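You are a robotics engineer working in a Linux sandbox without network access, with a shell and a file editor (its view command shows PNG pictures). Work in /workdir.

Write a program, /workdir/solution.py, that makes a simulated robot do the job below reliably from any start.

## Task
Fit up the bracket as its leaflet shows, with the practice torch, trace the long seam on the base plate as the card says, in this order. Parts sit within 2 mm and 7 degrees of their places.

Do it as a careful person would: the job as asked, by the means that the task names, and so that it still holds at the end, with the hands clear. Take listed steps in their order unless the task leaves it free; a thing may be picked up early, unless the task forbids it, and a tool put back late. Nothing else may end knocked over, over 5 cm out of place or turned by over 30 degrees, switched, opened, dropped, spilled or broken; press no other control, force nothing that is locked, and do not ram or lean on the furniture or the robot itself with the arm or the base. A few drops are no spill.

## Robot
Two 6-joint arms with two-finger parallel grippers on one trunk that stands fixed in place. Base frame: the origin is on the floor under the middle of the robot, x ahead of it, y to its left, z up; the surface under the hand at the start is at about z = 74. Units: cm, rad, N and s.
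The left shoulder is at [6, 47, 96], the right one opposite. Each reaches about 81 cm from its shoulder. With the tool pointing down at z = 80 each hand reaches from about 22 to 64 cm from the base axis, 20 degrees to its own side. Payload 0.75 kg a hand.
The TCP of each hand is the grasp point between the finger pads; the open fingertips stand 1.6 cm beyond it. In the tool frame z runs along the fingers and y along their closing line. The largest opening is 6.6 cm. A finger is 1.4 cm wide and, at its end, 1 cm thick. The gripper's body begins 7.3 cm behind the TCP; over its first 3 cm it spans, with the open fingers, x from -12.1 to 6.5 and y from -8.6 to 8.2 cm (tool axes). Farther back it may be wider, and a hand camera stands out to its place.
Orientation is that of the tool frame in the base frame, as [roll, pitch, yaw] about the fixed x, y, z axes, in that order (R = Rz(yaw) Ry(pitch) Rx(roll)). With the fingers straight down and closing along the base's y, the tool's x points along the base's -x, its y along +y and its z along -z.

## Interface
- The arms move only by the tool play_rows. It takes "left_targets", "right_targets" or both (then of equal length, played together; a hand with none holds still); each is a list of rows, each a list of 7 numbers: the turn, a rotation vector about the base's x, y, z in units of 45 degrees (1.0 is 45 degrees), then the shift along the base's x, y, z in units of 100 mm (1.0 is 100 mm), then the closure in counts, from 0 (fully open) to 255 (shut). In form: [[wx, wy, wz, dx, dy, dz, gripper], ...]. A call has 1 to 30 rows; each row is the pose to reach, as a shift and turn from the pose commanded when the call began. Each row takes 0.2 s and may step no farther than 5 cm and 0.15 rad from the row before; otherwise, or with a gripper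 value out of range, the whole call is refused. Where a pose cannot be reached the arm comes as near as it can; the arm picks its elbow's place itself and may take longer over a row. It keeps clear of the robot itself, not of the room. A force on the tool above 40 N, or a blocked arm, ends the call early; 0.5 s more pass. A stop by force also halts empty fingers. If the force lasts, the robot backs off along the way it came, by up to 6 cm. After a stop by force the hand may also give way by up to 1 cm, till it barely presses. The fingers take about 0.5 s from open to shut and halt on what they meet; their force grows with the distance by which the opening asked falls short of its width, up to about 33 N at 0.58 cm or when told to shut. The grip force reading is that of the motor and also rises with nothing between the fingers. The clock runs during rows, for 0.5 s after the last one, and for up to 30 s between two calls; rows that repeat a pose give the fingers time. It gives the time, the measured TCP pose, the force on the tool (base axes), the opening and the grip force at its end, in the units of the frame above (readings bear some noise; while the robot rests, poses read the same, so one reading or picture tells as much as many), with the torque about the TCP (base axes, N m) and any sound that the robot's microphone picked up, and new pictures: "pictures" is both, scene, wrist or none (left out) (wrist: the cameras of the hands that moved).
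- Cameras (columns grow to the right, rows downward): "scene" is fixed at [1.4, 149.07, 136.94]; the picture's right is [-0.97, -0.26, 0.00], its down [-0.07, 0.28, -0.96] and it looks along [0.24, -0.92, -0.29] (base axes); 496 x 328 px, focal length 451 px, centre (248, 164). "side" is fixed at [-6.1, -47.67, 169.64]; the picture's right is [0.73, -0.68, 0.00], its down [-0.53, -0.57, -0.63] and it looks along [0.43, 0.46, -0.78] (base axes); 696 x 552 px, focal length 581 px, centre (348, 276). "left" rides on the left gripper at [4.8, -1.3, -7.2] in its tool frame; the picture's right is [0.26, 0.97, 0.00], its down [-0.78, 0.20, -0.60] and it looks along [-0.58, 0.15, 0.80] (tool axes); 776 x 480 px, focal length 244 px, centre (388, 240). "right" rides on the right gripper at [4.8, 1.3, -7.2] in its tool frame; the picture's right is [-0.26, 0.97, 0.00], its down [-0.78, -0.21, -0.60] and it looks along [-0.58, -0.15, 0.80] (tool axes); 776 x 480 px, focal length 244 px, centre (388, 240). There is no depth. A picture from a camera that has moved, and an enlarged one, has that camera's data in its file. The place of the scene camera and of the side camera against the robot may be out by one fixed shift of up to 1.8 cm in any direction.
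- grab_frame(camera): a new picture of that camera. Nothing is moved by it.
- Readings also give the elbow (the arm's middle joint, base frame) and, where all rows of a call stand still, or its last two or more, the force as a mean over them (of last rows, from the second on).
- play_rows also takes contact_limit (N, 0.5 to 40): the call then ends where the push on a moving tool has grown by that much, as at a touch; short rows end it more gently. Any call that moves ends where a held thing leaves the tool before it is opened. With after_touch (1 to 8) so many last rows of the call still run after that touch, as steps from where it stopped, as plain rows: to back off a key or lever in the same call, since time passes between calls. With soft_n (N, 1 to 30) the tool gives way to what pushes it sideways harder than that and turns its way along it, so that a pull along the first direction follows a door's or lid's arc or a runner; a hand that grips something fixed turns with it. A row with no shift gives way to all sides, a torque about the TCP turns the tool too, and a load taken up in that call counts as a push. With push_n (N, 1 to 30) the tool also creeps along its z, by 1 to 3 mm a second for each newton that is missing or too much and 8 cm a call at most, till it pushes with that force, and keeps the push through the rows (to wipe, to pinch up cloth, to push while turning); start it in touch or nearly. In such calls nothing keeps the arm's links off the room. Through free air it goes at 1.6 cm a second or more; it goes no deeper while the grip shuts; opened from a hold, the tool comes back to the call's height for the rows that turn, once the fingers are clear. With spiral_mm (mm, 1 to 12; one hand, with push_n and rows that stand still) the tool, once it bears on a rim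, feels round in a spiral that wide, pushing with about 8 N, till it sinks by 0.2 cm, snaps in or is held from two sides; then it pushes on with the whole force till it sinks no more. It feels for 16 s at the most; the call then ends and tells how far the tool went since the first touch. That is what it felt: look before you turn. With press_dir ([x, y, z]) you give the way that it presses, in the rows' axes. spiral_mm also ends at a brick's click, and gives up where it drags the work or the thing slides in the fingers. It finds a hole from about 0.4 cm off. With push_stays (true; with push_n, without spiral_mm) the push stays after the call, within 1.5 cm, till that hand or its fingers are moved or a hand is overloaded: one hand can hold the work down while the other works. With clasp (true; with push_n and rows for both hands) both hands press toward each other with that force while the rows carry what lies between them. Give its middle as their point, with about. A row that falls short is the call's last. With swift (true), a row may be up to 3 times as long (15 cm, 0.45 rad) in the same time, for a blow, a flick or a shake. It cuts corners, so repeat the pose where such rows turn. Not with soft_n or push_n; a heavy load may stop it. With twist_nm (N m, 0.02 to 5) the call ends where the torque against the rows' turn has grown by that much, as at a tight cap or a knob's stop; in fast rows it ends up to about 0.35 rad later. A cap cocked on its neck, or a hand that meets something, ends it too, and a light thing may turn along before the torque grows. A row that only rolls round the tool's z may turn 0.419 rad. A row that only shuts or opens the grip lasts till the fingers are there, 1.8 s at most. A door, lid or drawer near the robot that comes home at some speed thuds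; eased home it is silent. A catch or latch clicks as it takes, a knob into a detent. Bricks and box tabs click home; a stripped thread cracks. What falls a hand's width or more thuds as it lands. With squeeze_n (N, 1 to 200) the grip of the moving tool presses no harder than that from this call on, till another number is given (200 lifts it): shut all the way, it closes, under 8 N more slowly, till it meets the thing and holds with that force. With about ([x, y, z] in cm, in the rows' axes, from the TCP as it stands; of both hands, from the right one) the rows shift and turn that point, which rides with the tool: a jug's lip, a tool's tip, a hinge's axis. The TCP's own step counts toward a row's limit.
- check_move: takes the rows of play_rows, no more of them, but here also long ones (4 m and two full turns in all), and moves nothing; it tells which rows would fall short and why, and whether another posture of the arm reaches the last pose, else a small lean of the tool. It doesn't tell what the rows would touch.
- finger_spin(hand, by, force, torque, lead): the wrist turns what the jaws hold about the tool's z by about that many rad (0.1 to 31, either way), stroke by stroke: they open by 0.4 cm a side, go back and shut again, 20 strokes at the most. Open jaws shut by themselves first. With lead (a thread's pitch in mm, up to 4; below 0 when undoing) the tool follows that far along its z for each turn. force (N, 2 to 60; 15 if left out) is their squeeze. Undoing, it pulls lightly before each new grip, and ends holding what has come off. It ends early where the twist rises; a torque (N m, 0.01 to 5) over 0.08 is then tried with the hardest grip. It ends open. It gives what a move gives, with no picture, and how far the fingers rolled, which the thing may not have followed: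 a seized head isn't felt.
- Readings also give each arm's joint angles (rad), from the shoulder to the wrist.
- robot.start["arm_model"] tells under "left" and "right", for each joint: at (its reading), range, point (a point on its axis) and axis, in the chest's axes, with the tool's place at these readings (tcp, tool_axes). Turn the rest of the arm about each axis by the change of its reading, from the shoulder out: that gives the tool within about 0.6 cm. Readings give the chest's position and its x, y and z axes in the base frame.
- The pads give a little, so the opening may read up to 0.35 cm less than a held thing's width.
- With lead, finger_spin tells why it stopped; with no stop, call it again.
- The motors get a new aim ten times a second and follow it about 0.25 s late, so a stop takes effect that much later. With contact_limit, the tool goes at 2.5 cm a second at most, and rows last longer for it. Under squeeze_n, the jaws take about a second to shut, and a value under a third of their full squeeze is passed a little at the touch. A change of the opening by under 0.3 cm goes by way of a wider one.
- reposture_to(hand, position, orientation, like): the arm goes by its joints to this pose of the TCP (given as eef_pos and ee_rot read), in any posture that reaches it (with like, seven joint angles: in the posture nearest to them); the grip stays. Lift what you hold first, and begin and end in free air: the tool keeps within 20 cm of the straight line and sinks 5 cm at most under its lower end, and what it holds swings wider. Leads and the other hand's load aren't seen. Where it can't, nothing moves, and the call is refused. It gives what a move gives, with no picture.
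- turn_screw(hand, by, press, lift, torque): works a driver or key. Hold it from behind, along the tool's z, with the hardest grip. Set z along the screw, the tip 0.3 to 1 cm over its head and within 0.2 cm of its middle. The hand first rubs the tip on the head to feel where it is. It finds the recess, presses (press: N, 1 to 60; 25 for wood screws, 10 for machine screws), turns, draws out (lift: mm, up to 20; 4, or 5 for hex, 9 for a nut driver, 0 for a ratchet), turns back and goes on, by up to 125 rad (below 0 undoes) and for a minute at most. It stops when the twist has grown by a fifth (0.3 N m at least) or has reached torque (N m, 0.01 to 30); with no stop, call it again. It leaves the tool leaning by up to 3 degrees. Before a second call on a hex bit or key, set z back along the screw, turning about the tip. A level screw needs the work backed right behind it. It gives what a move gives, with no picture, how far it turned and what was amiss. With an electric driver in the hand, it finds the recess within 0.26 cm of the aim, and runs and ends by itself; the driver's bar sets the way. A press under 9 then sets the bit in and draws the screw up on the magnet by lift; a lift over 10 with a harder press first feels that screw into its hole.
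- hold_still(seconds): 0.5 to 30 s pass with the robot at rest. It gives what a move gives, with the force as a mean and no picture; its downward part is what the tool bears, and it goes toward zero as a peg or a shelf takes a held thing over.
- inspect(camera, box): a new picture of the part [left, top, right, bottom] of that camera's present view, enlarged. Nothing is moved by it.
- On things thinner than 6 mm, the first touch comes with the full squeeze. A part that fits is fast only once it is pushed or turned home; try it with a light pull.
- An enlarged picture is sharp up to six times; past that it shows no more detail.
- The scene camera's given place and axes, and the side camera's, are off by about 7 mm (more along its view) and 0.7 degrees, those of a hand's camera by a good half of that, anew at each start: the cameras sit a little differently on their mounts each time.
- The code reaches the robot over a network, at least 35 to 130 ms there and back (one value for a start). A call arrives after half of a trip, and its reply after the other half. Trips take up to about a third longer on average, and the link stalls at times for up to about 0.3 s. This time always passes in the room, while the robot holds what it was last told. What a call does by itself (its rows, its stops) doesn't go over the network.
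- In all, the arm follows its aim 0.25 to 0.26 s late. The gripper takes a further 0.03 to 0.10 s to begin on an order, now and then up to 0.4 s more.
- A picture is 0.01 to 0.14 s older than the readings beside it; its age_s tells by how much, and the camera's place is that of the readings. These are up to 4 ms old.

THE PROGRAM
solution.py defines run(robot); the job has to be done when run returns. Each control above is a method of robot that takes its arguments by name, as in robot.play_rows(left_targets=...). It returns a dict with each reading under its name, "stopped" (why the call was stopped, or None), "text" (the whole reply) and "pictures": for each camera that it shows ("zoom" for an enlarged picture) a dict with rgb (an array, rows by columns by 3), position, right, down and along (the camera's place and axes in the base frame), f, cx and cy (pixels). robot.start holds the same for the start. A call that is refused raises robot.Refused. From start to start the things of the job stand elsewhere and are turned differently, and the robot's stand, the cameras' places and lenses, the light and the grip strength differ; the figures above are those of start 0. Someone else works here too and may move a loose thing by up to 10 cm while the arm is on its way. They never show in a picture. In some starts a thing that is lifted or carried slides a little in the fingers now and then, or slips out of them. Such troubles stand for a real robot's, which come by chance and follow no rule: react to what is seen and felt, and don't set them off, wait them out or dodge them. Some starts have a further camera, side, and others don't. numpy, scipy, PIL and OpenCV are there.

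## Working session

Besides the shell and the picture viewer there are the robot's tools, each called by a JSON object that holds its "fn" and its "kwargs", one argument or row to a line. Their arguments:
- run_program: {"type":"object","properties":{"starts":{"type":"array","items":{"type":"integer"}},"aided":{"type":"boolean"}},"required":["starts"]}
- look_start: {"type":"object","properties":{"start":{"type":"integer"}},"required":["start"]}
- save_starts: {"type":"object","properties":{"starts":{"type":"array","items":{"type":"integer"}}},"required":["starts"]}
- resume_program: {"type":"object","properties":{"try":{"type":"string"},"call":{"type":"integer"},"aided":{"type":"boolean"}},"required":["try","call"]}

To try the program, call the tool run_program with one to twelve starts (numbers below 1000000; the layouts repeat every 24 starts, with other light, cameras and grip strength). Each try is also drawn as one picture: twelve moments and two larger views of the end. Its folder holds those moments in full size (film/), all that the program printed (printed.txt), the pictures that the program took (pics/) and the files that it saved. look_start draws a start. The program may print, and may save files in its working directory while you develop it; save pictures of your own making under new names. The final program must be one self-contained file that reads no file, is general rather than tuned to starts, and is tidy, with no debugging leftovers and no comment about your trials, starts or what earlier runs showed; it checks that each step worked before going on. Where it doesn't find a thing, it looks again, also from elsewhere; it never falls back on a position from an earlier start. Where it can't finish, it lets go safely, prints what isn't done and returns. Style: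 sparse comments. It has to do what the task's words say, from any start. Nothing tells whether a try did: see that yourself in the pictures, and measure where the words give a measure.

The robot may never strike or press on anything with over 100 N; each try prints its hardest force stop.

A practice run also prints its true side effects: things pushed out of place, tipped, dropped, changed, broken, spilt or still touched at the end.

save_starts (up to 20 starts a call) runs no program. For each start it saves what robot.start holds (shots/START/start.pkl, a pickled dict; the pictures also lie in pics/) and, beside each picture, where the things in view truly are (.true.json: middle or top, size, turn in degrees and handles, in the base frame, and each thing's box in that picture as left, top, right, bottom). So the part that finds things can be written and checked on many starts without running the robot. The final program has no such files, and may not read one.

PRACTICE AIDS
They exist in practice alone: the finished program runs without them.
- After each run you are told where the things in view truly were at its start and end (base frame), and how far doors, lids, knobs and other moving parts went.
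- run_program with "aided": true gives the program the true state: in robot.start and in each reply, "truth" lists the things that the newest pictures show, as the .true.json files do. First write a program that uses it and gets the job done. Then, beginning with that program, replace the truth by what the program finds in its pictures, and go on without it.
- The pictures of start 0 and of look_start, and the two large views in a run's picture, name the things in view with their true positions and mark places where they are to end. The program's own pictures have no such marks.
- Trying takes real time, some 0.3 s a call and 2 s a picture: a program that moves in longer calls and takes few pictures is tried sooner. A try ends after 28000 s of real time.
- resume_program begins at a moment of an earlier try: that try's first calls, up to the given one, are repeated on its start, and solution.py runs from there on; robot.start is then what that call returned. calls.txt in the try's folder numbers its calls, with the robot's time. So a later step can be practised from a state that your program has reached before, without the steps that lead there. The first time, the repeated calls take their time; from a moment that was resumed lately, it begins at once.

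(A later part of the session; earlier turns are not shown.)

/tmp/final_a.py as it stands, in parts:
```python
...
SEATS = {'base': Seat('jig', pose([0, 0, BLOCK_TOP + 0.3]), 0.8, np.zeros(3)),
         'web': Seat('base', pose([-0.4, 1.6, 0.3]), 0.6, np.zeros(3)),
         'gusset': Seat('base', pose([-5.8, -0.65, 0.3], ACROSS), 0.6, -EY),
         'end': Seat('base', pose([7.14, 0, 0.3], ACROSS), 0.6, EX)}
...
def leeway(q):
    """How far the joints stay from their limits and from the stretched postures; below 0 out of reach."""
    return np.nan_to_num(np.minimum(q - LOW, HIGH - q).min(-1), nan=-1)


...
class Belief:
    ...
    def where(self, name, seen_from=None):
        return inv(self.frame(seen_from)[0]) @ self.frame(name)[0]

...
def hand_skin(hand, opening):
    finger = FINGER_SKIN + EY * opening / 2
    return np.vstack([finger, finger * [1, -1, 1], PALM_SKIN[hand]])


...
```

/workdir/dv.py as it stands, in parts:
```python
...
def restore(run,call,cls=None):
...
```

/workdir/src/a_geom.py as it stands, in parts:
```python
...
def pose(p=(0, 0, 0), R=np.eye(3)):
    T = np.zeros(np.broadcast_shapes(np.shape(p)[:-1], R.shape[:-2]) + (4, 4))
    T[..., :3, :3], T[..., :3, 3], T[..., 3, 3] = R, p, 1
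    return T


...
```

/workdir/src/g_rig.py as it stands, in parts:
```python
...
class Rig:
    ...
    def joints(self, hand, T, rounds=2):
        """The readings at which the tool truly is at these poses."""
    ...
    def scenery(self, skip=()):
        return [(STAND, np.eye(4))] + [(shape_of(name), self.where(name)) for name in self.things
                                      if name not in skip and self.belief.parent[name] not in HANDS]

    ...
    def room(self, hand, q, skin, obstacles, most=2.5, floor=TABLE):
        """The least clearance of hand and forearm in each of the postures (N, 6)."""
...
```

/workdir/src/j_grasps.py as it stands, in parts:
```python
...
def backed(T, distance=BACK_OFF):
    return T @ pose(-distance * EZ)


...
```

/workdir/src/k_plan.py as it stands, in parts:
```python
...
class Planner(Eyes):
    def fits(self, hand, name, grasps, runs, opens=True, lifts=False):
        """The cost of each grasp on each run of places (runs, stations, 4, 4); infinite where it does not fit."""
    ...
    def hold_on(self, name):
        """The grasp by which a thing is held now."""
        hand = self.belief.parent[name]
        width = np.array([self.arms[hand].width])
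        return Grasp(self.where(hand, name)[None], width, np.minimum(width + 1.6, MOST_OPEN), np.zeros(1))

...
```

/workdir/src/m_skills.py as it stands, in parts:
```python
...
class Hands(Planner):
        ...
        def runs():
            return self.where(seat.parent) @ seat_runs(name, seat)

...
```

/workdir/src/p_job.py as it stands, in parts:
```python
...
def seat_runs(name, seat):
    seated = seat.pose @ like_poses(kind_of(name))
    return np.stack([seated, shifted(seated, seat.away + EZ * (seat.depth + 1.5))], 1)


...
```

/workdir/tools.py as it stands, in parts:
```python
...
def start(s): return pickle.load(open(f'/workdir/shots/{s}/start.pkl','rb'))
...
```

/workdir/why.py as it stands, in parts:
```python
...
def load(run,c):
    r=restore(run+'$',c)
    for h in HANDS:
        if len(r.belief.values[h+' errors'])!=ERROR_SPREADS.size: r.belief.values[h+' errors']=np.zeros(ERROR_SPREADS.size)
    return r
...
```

View /tmp/a.png

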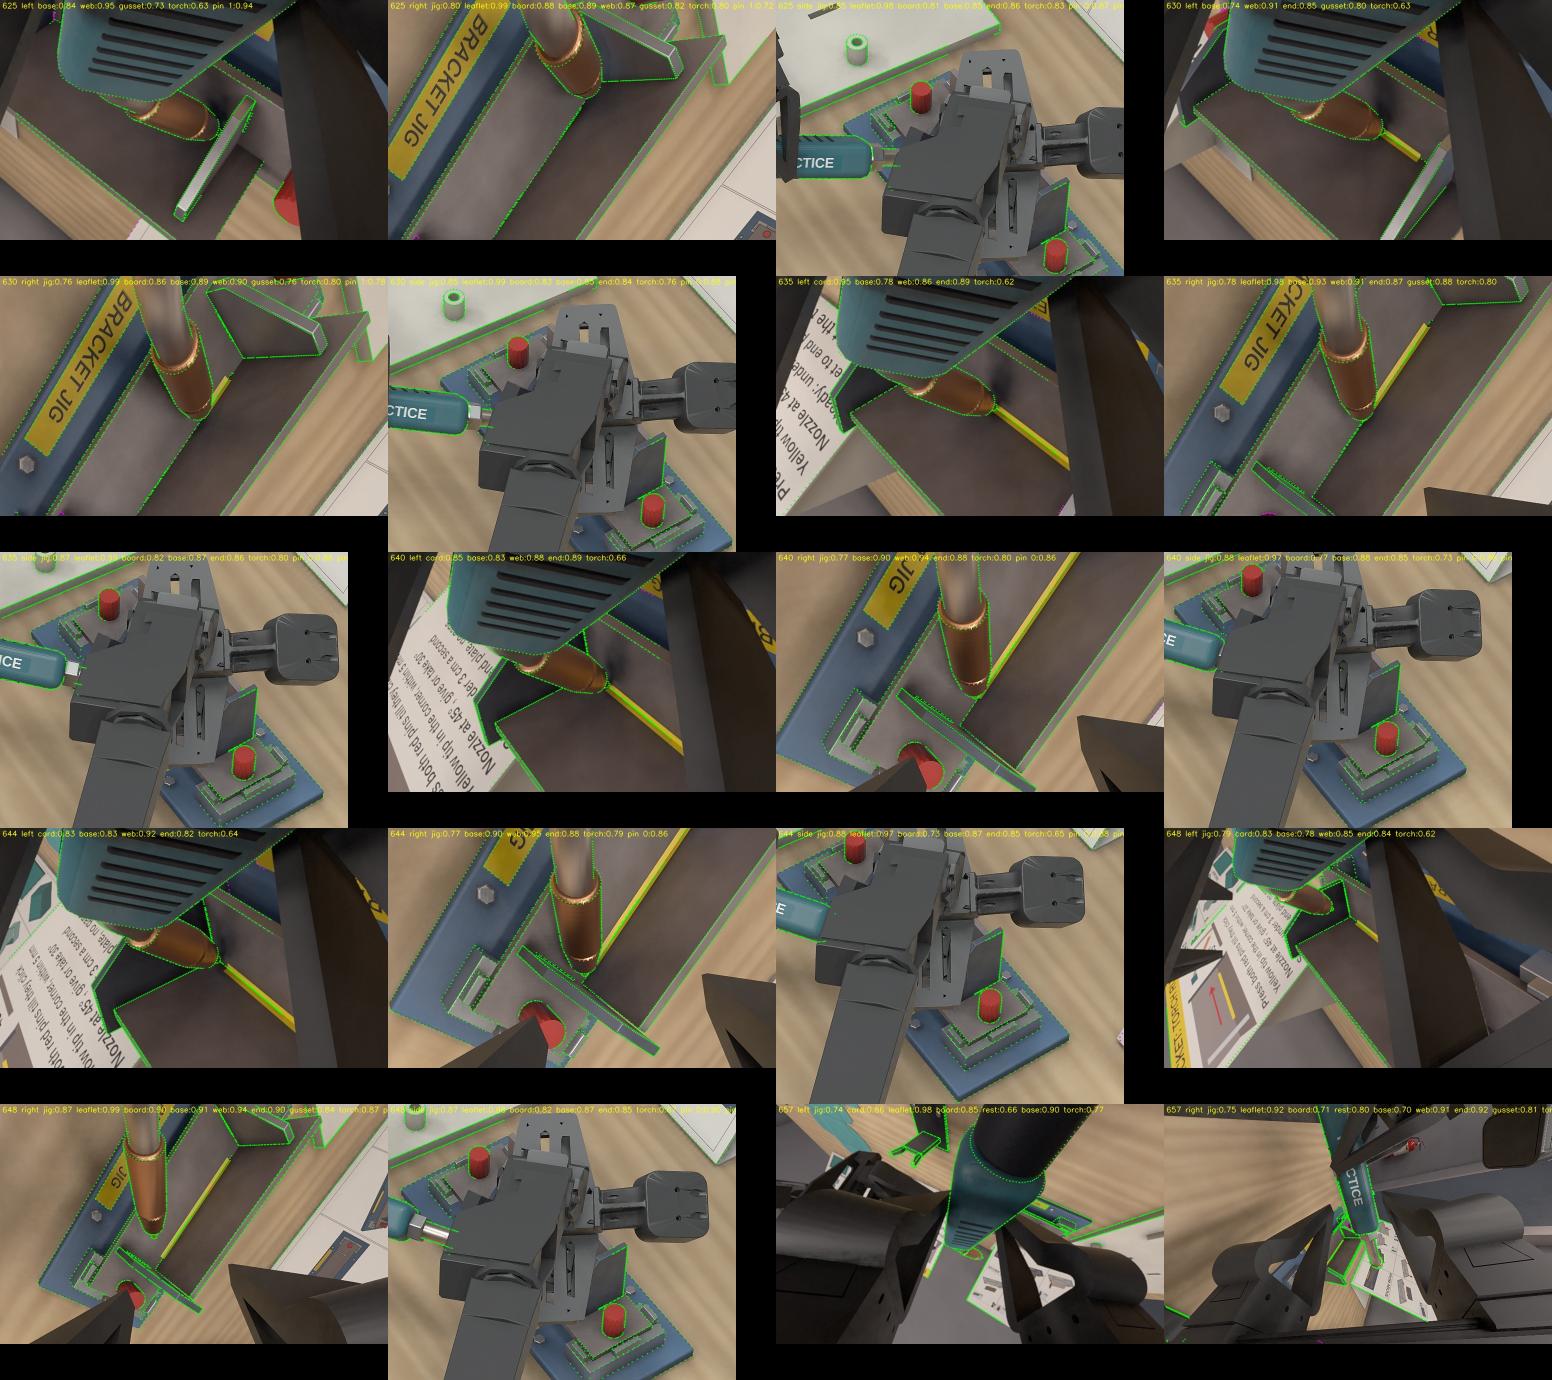

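```bash
cd /workdir; cat src/k_plan.py; sed -n 260,345p src/m_skills.py
```

```text
# ---------------------------------------------------------------- planning

HANDOVER, LAY_DOWN, LIFT, LEAST_ROOM = 2.0, 5.0, 3.0, 0.1
Step = namedtuple('Step', 'action hand grasp run')


def with_lift(places, drag=np.zeros(3)):
    return np.stack([places, shifted(places, drag + LIFT * EZ)], -3)


def let_fall(name, place):
    """A thin plate that is laid flat is let go just above the table."""
    return 0.7 * (name in PLATES and place[2, 2] < 0.5)


def strain(hand, q, kind, lifts=True):
    """The cost of postures near the joints' limits, or near what the shoulder can lift."""
    cost, ok = np.full(len(q), np.inf), leeway(q) > 0.04
    excess = (shoulder_load(hand, q[ok], WEIGHT[kind]) - MOST_LIFT + 0.6).clip(0)
    cost[ok] = 2 * ramp(leeway(q[ok]), 0.45, 0.04) ** 2 + (2.5 * excess ** 2 if lifts else 0.6 * excess)
    return cost


def squeeze(room):
    return np.where(room > LEAST_ROOM, 1.5 * ramp(room, 0.65, LEAST_ROOM) ** 2, np.inf)


class Planner(Eyes):
    def fits(self, hand, name, grasps, runs, opens=True, lifts=False):
        """The cost of each grasp on each run of places (runs, stations, 4, 4); infinite where it does not fit."""
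        run, grasp = np.indices((len(runs), len(grasps.pose))).reshape(2, -1)
        stations = [(0, BACK_OFF)] * opens + [(k, 0) for k in range(runs.shape[1])]
        postures, cost = np.zeros((len(run), 0, 6)), np.zeros(len(run))
        for k, back in stations:
            tools = runs[run, k] @ backed(grasps.pose[grasp], back)
            q = np.full((len(run), 6), np.nan)
            high = apply(tools, PALM[hand].corners[:16])[..., 2].min(1) > TABLE + 0.5
            q[high] = self.joints(hand, tools[high], 1)
            postures = np.concatenate([postures, q[:, None]], 1)
            cost = np.maximum(cost, strain(hand, q, kind_of(name), lifts and k > 0 or not opens))
            keep = np.isfinite(cost) & (abs(q - postures[:, -2:][:, 0]).max(1) < 1.2)
            run, grasp, postures, cost = run[keep], grasp[keep], postures[keep], cost[keep]
        obstacles, room = self.scenery([name]), np.ones(len(run))
        for (k, back), q in zip(stations, np.swapaxes(postures, 0, 1)):
            openings = (grasps.opening if opens and k == 0 else grasps.width)[grasp]
            for opening in np.unique(openings):
                some = (openings == opening) & (room > LEAST_ROOM)
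                room[some] = np.minimum(room[some], self.room(hand, q[some], hand_skin(hand, opening), obstacles, 1))
        costs = np.full((len(runs), len(grasps.pose)), np.inf)
        costs[run, grasp] = cost + squeeze(room)
        return costs

    def fits_at(self, hand, name, grasps, places, drag=np.zeros(3)):
        """The same for picking up or laying down at each place; also gives the runs of the best of its like poses."""
        runs = with_lift(places[:, None] @ like_poses(kind_of(name)), drag)
        costs = self.fits(hand, name, grasps, runs.reshape(-1, 2, 4, 4), lifts=True).reshape(runs.shape[:2] + (-1,))
        return costs.min(1), runs[np.arange(len(places))[:, None], costs.argmin(1)]

    def meeting_places(self, name, grasps):
        """Poses in the air for a handover, and each hand's cost for each grasp there."""
        rng = np.random.default_rng(0)
        turns = Rotation.random(500, rng).as_matrix()
        nearest = max(30, self.where('jig')[0, 3] + BENCH[0, 0] + 9)
        spots = rng.uniform([nearest, -10, 86], [nearest + 9, 10, 93], (500, 3))
        places = pose(spots, turns) @ pose(-np.array(CENTRE_OF_MASS[kind_of(name)]))
        costs = np.full((2, len(places), len(grasps.pose)), np.inf, 'f4')
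        for h, hand in enumerate(HANDS):
            along = turns @ grasps.pose[:, :3, 2].T
            place, grasp = np.nonzero((along[:, 2] < 0.1) & (along[:, 1] * np.sign(SHOULDER[hand][1]) < 0.2))
            tools = places[place] @ grasps.pose[grasp]
            low = apply(tools, PALM[hand].corners)[..., 2].min(1) < TABLE + 10
            costs[h, place, grasp] = strain(hand, joints_for(hand, backed(tools, BACK_OFF / 2)), kind_of(name)) + 3 * low
        return places, costs

    def free_places(self, name, count=3):
        """Ways to lay a thing on clear parts of the table, away from the jig."""
        kind, obstacles = kind_of(name), self.scenery([name])
        spots = grid(np.arange(29.5, 56, 2.5), np.arange(-45, 30, 2.5), [TABLE])
        turns = spun(EZ, rad(np.arange(0, 360, 30)))
        places = []
        for rest in RESTS[kind][:3]:
            headings = turns[:1] if kind == 'pin' and abs(rest[2, 2]) > 0.9 else turns
            options = pose(spots + let_fall(name, rest) * EZ)[:, None] @ headings @ rest
            points = apply(options, SKINS[kind][::len(SKINS[kind]) // 40 + 1])
            room = np.minimum(distances(points, obstacles, 7, 0).min(-1), self.inland(points))
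            room = np.minimum(room, distances(points, [(WORK_SPACE, self.where('jig'))], 7, 0).min(-1))
            merit = np.where(room > 1, room, -99) - 0.12 * norm(spots[:, :2] - [38, -8], axis=1)[:, None]
            for _ in range(count):
                best = merit.argmax(0)
                places += [options[spot, k] for k, spot in enumerate(best) if merit[spot, k] > -50]
                merit[norm(spots[:, None] - spots[best], axis=-1) < 15] = -99
        return np.array(places).reshape(-1, 4, 4)

    def liftings(self, name):
        """Ways to take a thing up: the pose that the shutting fingers give it, how much wider they open, and a drag.
        The web tips in its slots, a lying pin swivels, and a heavy plate may be drawn nearer."""
        parent, T, still = self.belief.parent[name], self.where(name), np.zeros(3)
        if parent in HANDS:
            return []
        if name == 'web' and parent == 'board':
            now = np.arcsin(T[2, 1])
            return [(T @ spun(EX, lean - now), abs(lean - now) * 11, still) for lean in [now, *rad([-12, 12, -22, 22])]]
        if kind_of(name) == 'pin':
            T, cap = pose(T[:3, 3], tool_axes(T[:3, 2], np.cross(EZ, T[:3, 2]) + 1e-6)), pose(apply(T, 1.1 * EZ))
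            swivels = rad([0, -13, 13, -26, 26] if abs(T[2, 2]) < 0.5 else [0])
            return [(cap @ spun(EZ, swivel) @ inv(cap) @ T, abs(swivel) * 1.5, still) for swivel in swivels]
        heavy = name in ('base', 'web') and not parent
        drags = np.vstack([ring([0, 0, 0], EZ, length, 12) for length in (4, 8)]) if heavy else []
        points, obstacles = apply(T, SKINS[kind_of(name)]), self.scenery([name])
        return [(T, 0, drag) for drag in [still] + [drag for drag in drags if (points + drag)[:, 0].mean() > 28
                                                    and distances(points + drag, obstacles, 1, 0).min() > 0.5]]

    def hold_on(self, name):
        """The grasp by which a thing is held now."""
        hand = self.belief.parent[name]
        width = np.array([self.arms[hand].width])
        return Grasp(self.where(hand, name)[None], width, np.minimum(width + 1.6, MOST_OPEN), np.zeros(1))

    def can_go(self, name, runs):
        return np.isfinite(self.fits(self.belief.parent[name], name, self.hold_on(name), runs)).any()

    def pickings(self, name, grasps):
        """Each hand's cost for taking a thing up by each grasp, and the steps that do it."""
        cost, steps = np.full((2, len(grasps.pose)), np.inf), {}
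        ways = [(*way, spare) for way in self.liftings(name) for spare in (1.6, 0.8) if spare > 1 or not way[2].any()]
        for (h, hand), (place, wider, drag, spare) in itertools.product(enumerate(HANDS), ways):
            wide = grasps._replace(opening=np.minimum(grasps.opening, grasps.width + spare) + wider)
            costs, lifts = self.fits_at(hand, name, wide, place[None], drag)
            extra = 5 * norm(place[:3, 2] - self.where(name)[:3, 2]) + norm(drag) ** 0.5 / 2 + 1.7 * (1.6 - spare)
            offer = np.where(wide.opening <= MOST_OPEN, costs[0] + grasps.cost + extra, np.inf)
            for j in np.flatnonzero(offer < cost[h]):
                cost[h, j], steps[h, j] = offer[j], Step('pick', hand, Grasp(*(values[j] for values in wide)), lifts[0, j])
        return cost, steps

    def plan(self, name, runs, opens=True):
        """The first step on the cheapest way to hold a thing so that it can go along one of the runs, and the cost."""
        kind, holder = kind_of(name), self.belief.parent[name]
        grasps = grasps_of(kind)
        if holder in HANDS:
            grasps = Grasp(*map(np.concatenate, zip(grasps, self.hold_on(name))))
        ends = np.array([self.fits(hand, name, grasps, runs, opens) for hand in HANDS])
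        finish, (cost, first) = ends.min(1), self.pickings(name, grasps)

        def step(action, h, j, place):
            return Step(action, HANDS[h], Grasp(*(values[j] for values in grasps)), place)

        if holder in HANDS:
            cost[HANDS.index(holder), -1] = 0
            grasps.cost[-1] = np.inf
        least = (finish + grasps.cost).min()
        guess = grasps.cost + np.minimum(finish, HANDOVER + least)
        waiting = {HANDOVER: np.ones(cost.shape, bool), LAY_DOWN: np.ones(cost.shape, bool)}
        meeting = resting = None
        for _ in range(500):
            total = (cost + finish).min()
            bounds = {price: np.where(open_, cost + price + least, np.inf) for price, open_ in waiting.items()}
            price = min(bounds, key=lambda key: bounds[key].min())
            h, i = np.unravel_index(bounds[price].argmin(), cost.shape)
            if not bounds[price][h, i] < total - 1.0:
                break
            waiting[price][h, i] = False
            if price == HANDOVER:
                places, costs = meeting = meeting or self.meeting_places(name, grasps)
                both = costs[h, :, i, None] + costs[1 - h]
                offer, best = np.full(cost.shape, np.inf), np.tile(both.argmin(0), (2, 1))
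                offer[1 - h] = cost[h, i] + price + both.min(0)
                for j in np.array_split(np.flatnonzero(offer[1 - h] + guess[1 - h] < total), 4):
                    offer[1 - h, j] += crowding(HANDS[h], grasps, i, j)
                places = places[best][:, :, None]
            else:
                if resting is None:
                    spots = self.free_places(name, 2)
                    resting = [self.fits_at(hand, name, grasps, spots) for hand in HANDS]
                both = resting[h][0][:, i, None] + np.array([costs for costs, _ in resting])
                offer, places = cost[h, i] + price + both.min(1), resting[h][1][both.argmin(1), i]
            for k, j in zip(*np.nonzero((offer + guess < total) & (offer + grasps.cost < cost))):
                cost[k, j] = offer[k, j] + grasps.cost[j]
                first[k, j] = first.get((h, i)) or step('pass' if price == HANDOVER else 'lay', k, j, places[k, j])
        h, j = np.unravel_index((cost + finish).argmin(), cost.shape)
        return first.get((h, j)) or step('finish', h, j, runs[ends[h, :, j].argmin()]), (cost + finish).min()

    def shoves(self, name):
        """Ways to push a thing by one of its sides: the fingertips' poses against it, and strokes for them."""
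        kind, T = kind_of(name), self.where(name)
        corners, middle = apply(T, SHAPES[kind].corners), apply(T, CENTRE_OF_MASS[kind])
        hull, tips = ConvexHull(corners[:, :2]), fingertips((0, 180), 1.2 * (kind != 'pin'))
        for ends, side in zip(hull.simplices, hull.equations):
            if norm(np.subtract(*corners[ends, :2])) > 1.4:
                foot = np.r_[middle[:2] - side[:2] * (side @ np.r_[middle[:2], 1]), corners[:, 2].min() + 0.2]
                foot, backs = pose(foot, rot(EZ * np.arctan2(-side[1], -side[0]))), np.arange(0, 4, 0.2)
                skin = apply(foot @ shifted(tips.pose, -backs[:, None, None] * EX), hand_skin('left', tips.width[0]))
                clear = distances(skin, [(SHAPES[kind], T)], 1, 0).min(-1) > 0.5
                tools = shifted(tips.pose, -backs[clear.argmax(0), None] * EX)
                lengths = np.linspace(2, 12, 40)[:, None]
                strokes = self.rng.uniform([0, 0, -0.05, 1, -0.3, 0], [0, 0, 0.05, 1, 0.3, 0], (40, 6)) * lengths
                yield foot, tips._replace(pose=tools, cost=np.where(clear.any(0), tips.cost, np.inf)), strokes

    def plan_shove(self, name):
        """A hand, its poses and opening for pushing a thing to where it is easier to grasp, and where that is."""
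        T, grasps, obstacles, best = self.where(name), grasps_of(kind_of(name)), self.scenery([name]), (np.inf,)
        propped = name in ('base', *PLATES) and abs(T[2, :3]).max() < 0.99
        for foot, tips, strokes in self.shoves(name):
            runs = foot @ nudge(strokes[:, None] * np.linspace(0, 1, 25)[:, None])
            points = apply(runs[:, ::3] @ inv(foot) @ T, SKINS[kind_of(name)]) + 0.3 * EZ
            room, inland = distances(points, obstacles, 3, 0).min(-1), self.inland(points)
            far = norm(points.mean(2)[:, :, None] - list(SHOULDER.values()), axis=-1).min(-1)
            merit = room - 0.5 * (far - 60).clip(0) + 0.5 * inland.clip(max=0)
            merit = merit[:, -1] - merit[:, 0] + 0.1 * propped * strokes[:, 3]
            good = np.flatnonzero((room.min(1) > min(room[0, 0], 0.2) - 0.1) & (inland[:, -1] > min(inland[0, 0], 0) - 3))
            good = good[np.argsort(-merit[good])[:16]]
            if not len(good):
                continue
            places = runs[good, -1] @ inv(foot) @ T
            picking = np.hstack([self.fits_at(hand, name, grasps, places)[0] + grasps.cost for hand in HANDS]).min(1, initial=16)
            picking[(picking == 16) & (merit[good] < 0.5)] = np.inf
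            for hand in HANDS:
                costs = self.fits(hand, name, tips, runs[good, ::12]) + tips.cost + (picking - merit[good])[:, None]
                k, j = np.unravel_index(costs.argmin(), costs.shape)
                if costs[k, j] < best[0]:
                    best = costs[k, j], hand, runs[good[k]] @ tips.pose[j], tips.width[j], shifted(places[k], -0.5 * foot[:3, 0])
                    note('shove', name, hand, strokes[good[k]], picking[k], costs[k, j])
        return best[1:]


def crowding(hand, grasps, i, others):
    """The cost of the other hand taking these grasps while this hand has grasp i."""
    bulk, room = hand_bulk(hand, grasps.pose[i], grasps.opening[i]), np.ones(len(others))
    for stride, back in ((7, 0), (1, 0), (2, 1.5)):
        for opening in np.unique(grasps.opening[others]):
            some = (grasps.opening[others] == opening) & (room > LEAST_ROOM)
            skin = hand_skin(other(hand), opening)[::stride]
            gaps = distances(apply(backed(grasps.pose[others[some]], back), skin), bulk, 1.5, -99)
            room[some] = np.minimum(room[some], (gaps - 0.7 * ramp(-skin[:, 2], 0, 7)).min(1))
    return squeeze(room - 0.1)
        """How far behind a grasp the fingertips are clear of the thing."""
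        skin = apply(inv(tool), SKINS[kind_of(name)])
        return min(PAD_END + 0.4 - skin[abs(skin[:, 0]) < 1.5, 2].min(initial=1), BACK_OFF)

    def steady(self, hand):
        """Take up or give up a weight without moving."""
        self.play(hand, self.arms[hand].q[None])

    def let_go(self, hand, opening):
        self.steady(hand)
        self.grip(hand, opening)
        self.slide(hand, backed(self.where(hand)), 0.7)

    def bring(self, name, runs, opens=True):
        """Get a thing into a hand that can take it along one of the runs. Gives the hand and the run."""
        for _ in range(10):
            step, cost = self.plan(name, runs(), opens)
            holder = self.belief.parent[name]
            if np.isinf(cost):
                self.unblock(name, runs, opens)
            elif step.action == 'finish':
                return step.hand, step.run
            elif step.action == 'lay':
                self.lay(name, holder, step.run[0])
            elif step.action == 'pass':
                self.reach(holder, step.run[0] @ self.where(holder, name))
                self.pick(name, step.hand, step.grasp, [self.where(name)])
            else:
                self.pick(name, step.hand, step.grasp, step.run)
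        raise Trouble(f'no way to bring the {name} to its place')

    def put_down(self, name, home=None):
        """Lay a thing back where it was, if the hand can do that directly, or else on a free part of the table."""
        if home is not None and self.can_go(name, with_lift(home[None])):
            return self.lay(name, self.belief.parent[name], home)
        places = self.free_places(name)
        hand, run = self.bring(name, lambda: with_lift(places))
        self.lay(name, hand, run[0])

    def in_the_way(self, name, possible):
        """The fewest movable things that have to go before something is possible."""
        def possible_without(gone):
            self.things = [thing for thing in everything if thing not in gone]
            result = possible()
            self.things = everything
            return result

        everything = self.things
        gone = [thing for thing in self.loose_things() if thing != name]
        if not possible_without(gone):
            return []
        for thing in sorted(gone, key=lambda thing: self.belief.parent[thing] is None):
            if possible_without(set(gone) - {thing}):
                gone.remove(thing)
        return gone

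    def unblock(self, name, runs, opens):
        """Free the hand, or take away what is in the way, or push the thing to where it can be grasped."""
        def can_bring():
            finishes = (np.isfinite(self.fits(hand, name, grasps, runs(), opens)).any() for hand in HANDS)
            return self.pickings(name, grasps)[1] and any(finishes)

        def clear(things):
            for thing in things:
                if np.isfinite(self.plan(thing, with_lift(self.free_places(thing)))[1]):
                    self.put_down(thing)
                    return True

        grasps = grasps_of(kind_of(name))
        if self.belief.parent[name] in HANDS:
            done = clear([name])
        else:
            done = (clear(self.in_the_way(name, can_bring)) or self.shove(name)
                    or clear(self.in_the_way(name, lambda: self.plan_shove(name))))
        if not done:
            raise Trouble(f'no way to move the {name}')

    def shove(self, name):
        """Push a thing along with the fingertips. Tells whether there was a way to."""
        planned, start = self.plan_shove(name), self.where(name)
        if not planned:
            return False
        hand, stroke, opening, place = planned
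        self.shape_hand(hand, opening)
        self.reach(hand, backed(stroke[0]))
        self.confirm(name, hand, stroke[::4])
```

```bash
cd /workdir; grep "plan \|TROUBLE" runs/044_start138/trace.txt | sed -n '/plan end/,/plan torch/p' | cut -c1-120; cat why.py
```

```text
[255] plan end 6.2 pick left w0.5 c1.3 z[ 0.87  0.   -0.5 ] p[-0.57  0.    5.42] 
[267] plan end 8.4 pass right w0.5 c1.0 z[0. 0. 1.] p[2.   0.   1.35] (1.4s)
[287] plan end 5.3 pass left w0.5 c1.3 z[ 0.87  0.   -0.5 ] p[-1.14  0.    4.71] (1.6s)
[306] plan end 8.3 pass right w0.5 c1.0 z[0. 0. 1.] p[2.   0.   1.35] (1.6s)
[326] plan end 5.3 pass left w0.5 c1.3 z[ 0.87  0.   -0.5 ] p[-1.14  0.    4.71] (1.4s)
[348] plan end 8.3 pass right w0.5 c1.0 z[0. 0. 1.] p[2.   0.   1.35] (1.8s)
[368] plan end 5.3 pass left w0.5 c1.3 z[ 0.87  0.   -0.5 ] p[-1.14  0.    4.71] (1.4s)
[388] plan end 8.3 pass right w0.5 c1.0 z[0. 0. 1.] p[2.   0.   1.35] (1.6s)
[407] plan end 5.3 pass left w0.5 c1.3 z[ 0.87  0.   -0.5 ] p[-1.14  0.    4.71] (1.7s)
[426] plan end 8.3 pass right w0.5 c1.0 z[0. 0. 1.] p[2.   0.   1.35] (1.7s)
[445] TROUBLE Trouble('no way to bring the end to its place')
[459] plan end 5.2 pass left w0.5 c1.3 z[ 0.87  0.   -0.5 ] p[-1.14  0.    4.71] (1.7s)
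[479] plan end 2.2 finish left w0.4 cinf z[ 0.86  0.   -0.51] p[-0.99 -0.06  4.8 ] 
[491] plan end 8.3 pass right w0.5 c1.0 z[0. 0. 1.] p[2.   0.   1.35] (1.7s)
[513] plan end 5.3 pass left w0.5 c1.3 z[ 0.87  0.   -0.5 ] p[-1.14  0.    4.71] (1.8s)
[536] plan end 2.1 finish left w0.4 cinf z[ 0.87  0.   -0.48] p[-1.23 -0.    4.67] 
[567] plan torch 4.5 pick right w3.0 c0.8 z[ 0.   -0.26 -0.97] p[0.   2.02 0.06] (4.4s)
import sys
from dv import *
def why(r,n,h,T=None):
    g=grasps_of(kind_of(n));T=r.where(n) if T is None else T;tools=T@g.pose
    a=r.arms[h];q=joints_for(h,tools);q2=joints_for(h,backed(tools));ok=(leeway(q)>0.04)&(leeway(q2)>0.04)&(apply(tools,PALM[h].corners[:16])[...,2].min(1)>TABLE+.5)
    print(n,h,'grasps',len(ok),'reach',ok.sum());rows=[]
    for j in np.flatnonzero(ok):
        pts=apply(tools[j],hand_skin(h,g.opening[j]));d={m:distances(pts,[(shape_of(m),r.where(m))],3,0).min() for m in r.things if m!=n};d['table']=pts[:,2].min()-TABLE;d['stand']=distances(pts,[(STAND,np.eye(4))],3,0).min()
        m=min(d,key=d.get);rows.append((round(float(d[m]),2),m,g.width[j],round(g.cost[j],1),tools[j][:3,2]))
    for x in sorted(rows,key=lambda x:-x[0])[:4]: print('  ',x)
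def load(run,c):
    r=restore(run+'$',c)
    for h in HANDS:
        if len(r.belief.values[h+' errors'])!=ERROR_SPREADS.size: r.belief.values[h+' errors']=np.zeros(ERROR_SPREADS.size)
    return r
if __name__=='__main__':
    r=load(sys.argv[1],int(sys.argv[2]))
    for h in HANDS: why(r,sys.argv[3],h)
```

```bash
cd /workdir; sed -n 345,490p src/m_skills.py; cat > /tmp/x1.py <<'P'
import sys,time; sys.path.insert(0,'/workdir')
import dv
from dv import *
dv.note=lambda *a:None
for c in (267,306,348,388,479,491,536):
    r=restore('044_start138',c)
    g=r.hold_on('end'); runs=r.where('base')@seat_runs('end',SEATS['end'])
    print(c,g.pose[0][:3,2],g.pose[0][:3,3],g.width,g.opening,runs.shape, r.fits('left','end',g,runs).ravel())
    for run in runs:
        tools=np.concatenate([backed(run[:1]@g.pose[0]),run@g.pose[0]])
        q=r.joints('left',tools)
        if (leeway(q)>-0.2).all(): print('    ',leeway(q).round(2),q[1].round(2),[round(float(r.room('left',x[None],hand_skin('left',w),r.scenery(['end']),1)[0]),2) for x,w in zip(q,[g.opening[0]]*2+[g.width[0]]*5)])
P
python3 /tmp/x1.py
```

```text
        self.confirm(name, hand, stroke[::4])
        if gap(start, self.where(name))[0] > 1:
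            self.lose(name)
        moved = self.where(name) @ inv(start)
        stroke = shifted(stroke, (moved @ stroke[0] - stroke[0])[:3, 3])
        self.settle(hand, backed(stroke[0], 1.2), tolerance=0.15)
        self.slide(hand, stroke[0], 0.5)
        self.touch_down(hand, name)
        self.play(hand, self.joints(hand, shifted(stroke, (self.where(hand) - stroke[0])[2, 3] * EZ)), push=2)
        note('shoved', (self.where(hand) - stroke[-1])[:3, 3], self.arms[hand].force, place[:3, 3])
        self.slide(hand, backed(stroke[-3]), 0.6)
        self.belief.put(name, None, place, [0.03, 0.03, 0.15], [0.6, 0.6, 0.1])
        self.taken.add(name)
        self.check_resting(name, hand)
        return True

    def touch_down(self, hand, name):
        """Bring fingertips that are just over what a thing lies on down onto that."""
        tips = apply(self.where(hand), hand_skin(hand, self.arms[hand].width)[:2 * len(FINGER_SKIN)])
        under, lower = distances(np.stack([tips, tips - 0.1 * EZ]), self.scenery([name]), 1).min(1)
        if under - lower > 0.09 and under < 0.4:
            self.slide(hand, shifted(self.where(hand), -(under + 0.05) * EZ), 0.1)

    def check_resting(self, name, hand):
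        if (self.study(name, [hand, other(hand), 'side']) or 0) < 0.55:
            self.lose(name)
        self.ground(name)

    def lay(self, name, hand, place):
        stands = name in PLATES and not let_fall(name, place)
        self.reach(hand, shifted(place, LIFT * EZ) @ self.where(hand, name))
        self.watch(other(hand), self.outline(name), [name])
        with contextlib.suppress(Lost):
            self.find_in_hand(name, [hand, other(hand)])
        self.check_others()
        self.slide(hand, shifted(place, 0.5 * EZ) @ self.where(hand, name), 0.5)
        self.settle(hand, shifted(place, 0.5 * EZ) @ self.where(hand, name), tolerance=0.15, turn=0.008 if stands else None)
        self.sink(hand, lambda height: shifted(place, height * EZ) @ self.where(hand, name))
        self.belief.put(name, None, shifted(place, -let_fall(name, place) * EZ), 0.02 if stands else 0.05, [0.3, 0.3, 0.05])
        self.let_go(hand, self.arms[hand].width + 1.6)
        self.check_resting(name, hand)

    def enter(self, hand, tool, rim, foot):
        """Take a held thing's foot past the rim of its opening: by the shoulder alone, so that it cannot drift."""
        arm, entry = self.arms[hand], self.joints(hand, tool(rim - 0.05))
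        down = np.eye(6)[1] / -jacobian(hand, entry, foot)[5, 1]
        self.settle(hand, self.true_pose(hand, entry - 0.3 * down), foot, 0.05, 0.3)
        note('over', (self.where(hand) - tool(rim))[:3, 3])
        drop = apply(self.where(hand) - tool(rim - 0.25), foot)[2]
        self.play(hand, np.linspace(arm.q, arm.q + drop * down, 6)[1:], rest=False)

    def sink(self, hand, tool, force=4, clicks=False):
        """Go on down to height 0, pressing a little where it sticks, and harder where a click is due."""
        def height():
            return (self.where(hand) - tool(0))[2, 3]

        push = 0
        self.heard.clear()
        for _ in range(16):
            before = height()
            self.slide(hand, tool(max(before - 0.35, -0.2)), 0.12, rest=False, push=push)
            note('sink', push, round(height(), 2), self.arms[hand].force)
            if before - height() < 0.12:
                push += 4
            if self.clicked() or push > (20 if clicks and height() < 1 else force if height() > 0.15 else 0):
                return

    def clicked(self):
        return any('snap' in sound or 'click' in sound for sound in self.heard)

    def seat(self, name, seat):
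        def runs():
            return self.where(seat.parent) @ seat_runs(name, seat)

        hand, run = self.bring(name, runs)
        seated, cameras = inv(self.where(seat.parent)) @ run[0], [hand, other(hand), 'side']
        is_pin, corners = kind_of(name) == 'pin', shape_of(name).corners

        def tool(height, away=0.0):
            return self.where(seat.parent) @ shifted(seated, height * EZ + away * seat.away) @ self.where(hand, name)

        def make_out(anew=False):
            if self.find_in_hand(name, cameras[:2]).get(other(hand), 0) < 0.5 or anew:
                self.watch(other(hand), points, [name], stay=False)
                self.look(other(hand))
                self.find_in_hand(name, cameras[:2])

        self.reach(hand, tool(seat.depth + 2.5, 1.5))
        points = apply(run[0] @ inv(self.where(name)), self.outline(name))
        self.watch(other(hand), points, [name])
        self.look(hand)
        self.find_in_hand(name, cameras)
        for attempt in range(5):
            if not self.can_go(name, runs()):
                return self.slide(hand, shifted(self.where(hand), LIFT * EZ))
            self.slide(hand, tool(seat.depth + 0.9, 0.4), 0.6, rest=False)
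            self.slide(hand, tool(seat.depth + 0.35), 0.2)
            make_out(attempt in (2, 4))
            self.enter(hand, tool, seat.depth, apply(self.where(name, hand), -seat.depth * EZ * (name != 'base')))
            self.sink(hand, tool, 4 if name in PLATES else 8, is_pin)
            make_out()
            heights = apply(self.where(name, seat.parent) - seated, corners)[:, 2]
            note('down', apply(self.where(name, seat.parent) - seated, corners).mean(0), heights.max(), self.arms[hand].force)
            if heights.max() < (1.0 if is_pin else 0.25):
                break
            self.slide(hand, shifted(self.where(hand), EZ * (seat.depth + 0.6 - heights.min())), 0.3)
        else:
            raise Trouble(f'the {name} does not go in')
        self.belief.attach(name, seat.parent)
        self.placed[name] = seat
        self.let_go(hand, self.arms[hand].width + 1.6)
        self.belief.loosen(name, 0.06, 0.12)
        self.study(name, [other(hand), hand])
        self.check_plates(hand)
        note('seated', twist_of(inv(seated) @ self.where(name, seat.parent)))
        if is_pin and not self.clicked():
            self.press(name)

    def press(self, name):
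        """Press a pin home with shut fingertips."""
        tips = fingertips(range(0, 360, 20), 0)

        def top():
            return pose(apply(self.where(name), 2.4 * EZ))

        costs = np.array([self.fits(hand, name, tips, with_lift(top()[None]))[0] for hand in HANDS]) + tips.cost
        h, j = np.unravel_index(costs.argmin(), costs.shape)
        hand = HANDS[h]
        if np.isinf(costs[h, j]):
            raise Trouble(f'no way to press the {name}')

        def goal(height):
            return shifted(top() @ tips.pose[j], height * EZ)

        self.shape_hand(hand, 0)
        self.reach(hand, goal(3))
        self.look(hand)
        self.slide(hand, goal(0.8))
        self.study(name, [hand])
        self.settle(hand, goal(0.5), tolerance=0.12)
        self.sink(hand, lambda height: goal(height - 0.5), 8, True)
        self.steady(hand)
        self.slide(hand, goal(3))
        self.belief.loosen(name, 0.05, [0.05, 0.05, 0.4])
        self.study(name, [hand])
        note('pressed', self.where(name, 'base')[:3, 3])
267 [ 0.87  0.   -0.49] [-0.67 -0.03  5.42] [0.42] [2.02] (1, 2, 4, 4) [inf]
     [0.18 0.05 0.04] [-0.95  1.15  0.77  1.12  0.9  -1.68] [1.0, 0.26, 0.66]
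306 [ 0.88  0.   -0.48] [-0.99 -0.02  4.54] [0.38] [1.98] (1, 2, 4, 4) [inf]
     [0.17 0.04 0.04] [-0.96  1.16  0.79  1.15  0.9  -1.73] [1.0, 0.52, 0.59]
348 [ 0.86  0.   -0.5 ] [-1.   -0.04  4.56] [0.44] [2.04] (1, 2, 4, 4) [inf]
     [0.17 0.04 0.03] [-0.96  1.16  0.77  1.11  0.9  -1.69] [1.0, 0.51, 0.61]
388 [ 0.86  0.01 -0.52] [-0.94 -0.07  4.61] [0.42] [2.02] (1, 2, 4, 4) [inf]
     [0.17 0.04 0.03] [-0.95  1.16  0.75  1.08  0.91 -1.65] [1.0, 0.54, 0.55]
479 [ 0.86  0.   -0.51] [-0.99 -0.06  4.8 ] [0.43] [2.03] (1, 2, 4, 4) [2.16]
     [0.18 0.05 0.04] [-0.96  1.15  0.77  1.1   0.9  -1.68] [1.0, 0.62, 0.69]
491 [ 0.93 -0.01 -0.37] [-1.01 -0.01  4.18] [0.43] [2.03] (1, 2, 4, 4) [inf]
     [0.14 0.02 0.02] [-0.97  1.18  0.83  1.37  0.92 -1.93] [0.4, 0.29, 0.62]
536 [ 0.87  0.   -0.48] [-1.23 -0.    4.67] [0.43] [2.03] (1, 2, 4, 4) [2.07]
     [0.18 0.05 0.05] [-0.96  1.15  0.8   1.17  0.9  -1.74] [1.0, 0.64, 0.86]
```

```bash
cd /workdir; python3 - <<'P'
import pickle
s=pickle.load(open('shots/0/start.pkl','rb'))
for h in ('left','right'):
    m=s['arm_model'][h]
    print(h,[j['range'] for j in (m['joints'] if 'joints' in m else m)] if not isinstance(m,dict) or 'joints' in m else m.keys())
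P
cat src/j_grasps.py | sed -n 1,104p; grep -n "strain(\|self.fits(" src/[a-w]*.py
```

```text
left dict_keys(['at', 'range', 'point', 'axis', 'slides', 'tcp', 'tool_axes'])
right dict_keys(['at', 'range', 'point', 'axis', 'slides', 'tcp', 'tool_axes'])


# ---------------------------------------------------------------- ways to hold and to lay down each thing

PAD_END, PAD_HALF_WIDTH, BACK_OFF = 1.6, 0.7, 4.0
Grasp = namedtuple('Grasp', 'pose width opening cost')
CENTRE_OF_MASS = {'base': (0, 0, 0), 'web': (0, 0, 2.9), 'gusset': (0.3, 0, 1.9), 'end': (0.2, 0, 2.9),
                  'pin': (0, 0, 1.0), 'torch': (0, 2, 0)}
DEEP, SHALLOW = (2.0, 2.9), (0.8, 1.1, 1.45, 2.0)


def box_outline(a0, a1, b0, b1):
    return [(a0, b0), (a1, b0), (a1, b1), (a0, b1)]


def lying(kind, R):
    """The thing so turned, on the plane z = 0, with its centre of mass over the origin."""
    T = pose(R=R)
    return shifted(T, -np.r_[apply(T, CENTRE_OF_MASS[kind])[:2], apply(T, SHAPES[kind].corners)[:, 2].min()])


FLAT_OR_UPRIGHT = [rot(EX * np.pi / 2), rot(-EX * np.pi / 2), np.eye(3)]
RESTS = {kind: np.array([lying(kind, R) for R in turns]) for kind, turns in {
    'base': [np.eye(3), rot(EX * np.pi)], **dict.fromkeys(PLATES, FLAT_OR_UPRIGHT),
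    'pin': [np.eye(3), rot(EY * np.pi / 2), rot(EX * np.pi)],
    'torch': [rot(EX * rad(13.3)), rot(EY * np.pi / 2), rot(-EY * np.pi / 2), rot(EY * np.pi)]}.items()}
# Where the pads can bear: closing axis, middle along it, width, outline in the other two axes, offsets, depths, cost.
PATCHES = {
    'base': [(1, 0, 5.8, box_outline(-11, 11, -0.3, 0.3), (-1.5, -0.9, 0, 0.9, 1.5), SHALLOW, 0),
             (2, 0, 0.6, box_outline(-11, 11, -2.9, 2.9), (0,), (3.2,), 1)],
    'web': [(1, 0, 0.5, WEB, (-3, -1.5, 0, 1.5, 3), DEEP, 0),
            (2, 3, 6, box_outline(-1.8, 1.8, -0.25, 0.25), (-0.6, 0, 0.6), SHALLOW[:2], 1)],
    'gusset': [(1, 0, 0.5, GUSSET, (-1.5, -0.75, 0, 0.75, 1.5), (1.5, 2.2), 0),
               (0, 0, 3.7, box_outline(-0.25, 0.25, 0, 1.4), (-1.2, -0.8, -0.4, 0, 0.4, 0.8, 1.2), SHALLOW[:2], 1),
               (2, 2.575, 5.15, box_outline(0.83, 1.85, -0.25, 0.25), (-1.4, -1, -0.5, 0.5, 1, 1.4), SHALLOW[:1], 1)],
    'end': [(1, 0, 0.5, END_PLATE, (-1.8, -0.9, 0, 0.9, 1.8), DEEP, 0),
            (0, 0, 5.2, box_outline(-0.25, 0.25, 0, 3.4), (-1, -0.5, 0, 0.5, 1), SHALLOW[:2], 1)],
    'pin': [(1, 0, 1.8, box_outline(-0.15, 0.15, 0, 2.3), (-0.35, 0, 0.35), (0.8, 1.1, 1.5, 1.9), 0),
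            (1, 0, 0.8, box_outline(-0.15, 0.15, -2, 0), (-2.5, 0, 2.5), (0.9, 1.5), 1),
            (2, 0.2, 4.4, box_outline(-0.28, 0.28, -0.28, 0.28), (0,), (1.3,), 1)],
    'torch': [(0, 0, 3, box_outline(-5.4, 5.4, -1, 1), (-2.5, 0, 2.5), (1.3, 1.9, 2.7), 0),
              (2, 0, 3.5, box_outline(-0.8, 0.8, -5.4, 5.4), (-2.5, 0, 2.5), (1.05, 1.9, 2.7), 0)],
}


def patch_grasps(kind, axis, middle, width, outline, offsets, depths, extra):
    """The grasps on a patch: at the given depths, and as deep as the fingers get where the thing lies on the table."""
    plane, closing = np.delete(np.eye(3), axis, 0), np.eye(3)[axis]
    centre = plane @ CENTRE_OF_MASS[kind]
    low, high, heft = np.min(outline, 0), np.max(outline, 0), 0.12 + WEIGHT[kind] / 7
    points = grid(*(np.arange(a + 0.05, b, 0.1) for a, b in zip(low, high)))
    sides = ConvexHull(outline).equations
    points = points[(points @ sides[:, :2].T + sides[:, 2]).max(1) < 0] - centre
    rests = RESTS[kind][abs(RESTS[kind][:, 2, axis]) < 0.01]
    for angle, offset, flip in itertools.product(rad(np.arange(0, 360, 15)), offsets, (-1, 1)):
        along, across = np.array([np.cos(angle), np.sin(angle)]), np.array([-np.sin(angle), np.cos(angle)])
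        strip = points[abs(points @ across - offset) < PAD_HALF_WIDTH]
        if not len(strip):
            continue
        first = (strip @ along).min()
        start = pose((centre + offset * across + (first - PAD_END) * along) @ plane + middle * closing,
                     tool_axes(along @ plane, closing * flip))
        flush = [(apply(T, FINGER_BULK[1].corners)[:, 2].min() - 0.18) / -T[2, 2] for T in rests @ start if T[2, 2] < -0.4]
        for depth, gain in [(depth, 0) for depth in depths] + [(depth, 0.2) for depth in flush if depth < depths[0]]:
            tip = first + depth + gain
            borne = strip[strip @ along < tip]
            if len(borne) > 12:
                sure = ((borne @ along < tip - 0.2) & (abs(borne @ across - offset) < PAD_HALF_WIDTH - 0.15)).mean()
                lever, moment = norm(borne - borne.mean(0), axis=1).mean(), norm(borne.mean(0)) * heft
                cost = extra + (0.3 + 0.35 * moment) / lever + 1.5 * (1 - sure) + (0.5 + heft) * ramp(depth, 2.2, 0.3)
                cost += 1.2 * max(moment / lever - 4, 0)
                if cost < 5.2 + 7 * gain:
                    yield start @ pose(depth * EZ), width, min(width + 1.6, MOST_OPEN), cost + 6 * gain


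@functools.cache
def grasps_of(kind):
    found = [grasp for patch in PATCHES[kind] for grasp in patch_grasps(kind, *patch)]
    thing = [(SHAPES[kind], np.eye(4))]
    found = [grasp for grasp in found if all(
        distances(apply(grasp[0], hand_skin(hand, grasp[1] + 0.5)), thing, 1, -99).min() > 0.2 for hand in HANDS)]
    return Grasp(*map(np.array, zip(*found)))


def backed(T, distance=BACK_OFF):
    return T @ pose(-distance * EZ)


def like_poses(kind):
    """The turns that leave a thing looking the same."""
    return spun(EZ, rad(np.arange(0, 360, 20 if kind == 'pin' else 360)))


def fingertips(yaws, opening):
    """Ways to stand the fingers' ends on the origin."""
    tilts = (-62, -50, -35, -20, 0, 20, 35, 50, 62)
    turns = [rot(EZ * yaw) @ rot(EY * tilt) @ rot(EX * np.pi) for yaw, tilt in rad(grid(yaws, tilts))]
    tools = np.array([pose(R=R) @ pose([PAD_HALF_WIDTH * np.sign(R[2, 0].round(2)), 0, -PAD_END]) for R in turns])
    return Grasp(tools, *np.full((2, len(tools)), opening), 2 + 2 * tools[:, 2, 2])


HALF_TURNS = np.concatenate([spun(EZ, [0, np.pi]), spun(EZ, [0, np.pi]) @ spun(EX, np.pi)])
LOOKALIKES = {'base': HALF_TURNS, 'web': pose(3 * EZ) @ HALF_TURNS[::2] @ pose(-3 * EZ)}
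WORK_SPACE = Shape().solid(grid((-14, 14), (-7, 6), (0, 12)), None)
src/k_plan.py:18:def strain(hand, q, kind, lifts=True):
src/k_plan.py:42:            cost = np.maximum(cost, strain(hand, q, kind_of(name), lifts and k > 0 or not opens))
src/k_plan.py:58:        costs = self.fits(hand, name, grasps, runs.reshape(-1, 2, 4, 4), lifts=True).reshape(runs.shape[:2] + (-1,))
src/k_plan.py:74:            costs[h, place, grasp] = strain(hand, joints_for(hand, backed(tools, BACK_OFF / 2)), kind_of(name)) + 3 * low
src/k_plan.py:122:        return np.isfinite(self.fits(self.belief.parent[name], name, self.hold_on(name), runs)).any()
src/k_plan.py:143:        ends = np.array([self.fits(hand, name, grasps, runs, opens) for hand in HANDS])
src/k_plan.py:219:                costs = self.fits(hand, name, tips, runs[good, ::12]) + tips.cost + (picking - merit[good])[:, None]
src/m_skills.py:241:        costs = np.array([self.fits(hand, name, grasps, place[None, None])[0] for hand in HANDS]) + grasps.cost / 3
src/m_skills.py:319:            finishes = (np.isfinite(self.fits(hand, name, grasps, runs(), opens)).any() for hand in HANDS)
src/m_skills.py:470:        costs = np.array([self.fits(hand, name, tips, with_lift(top()[None]))[0] for hand in HANDS]) + tips.cost
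```

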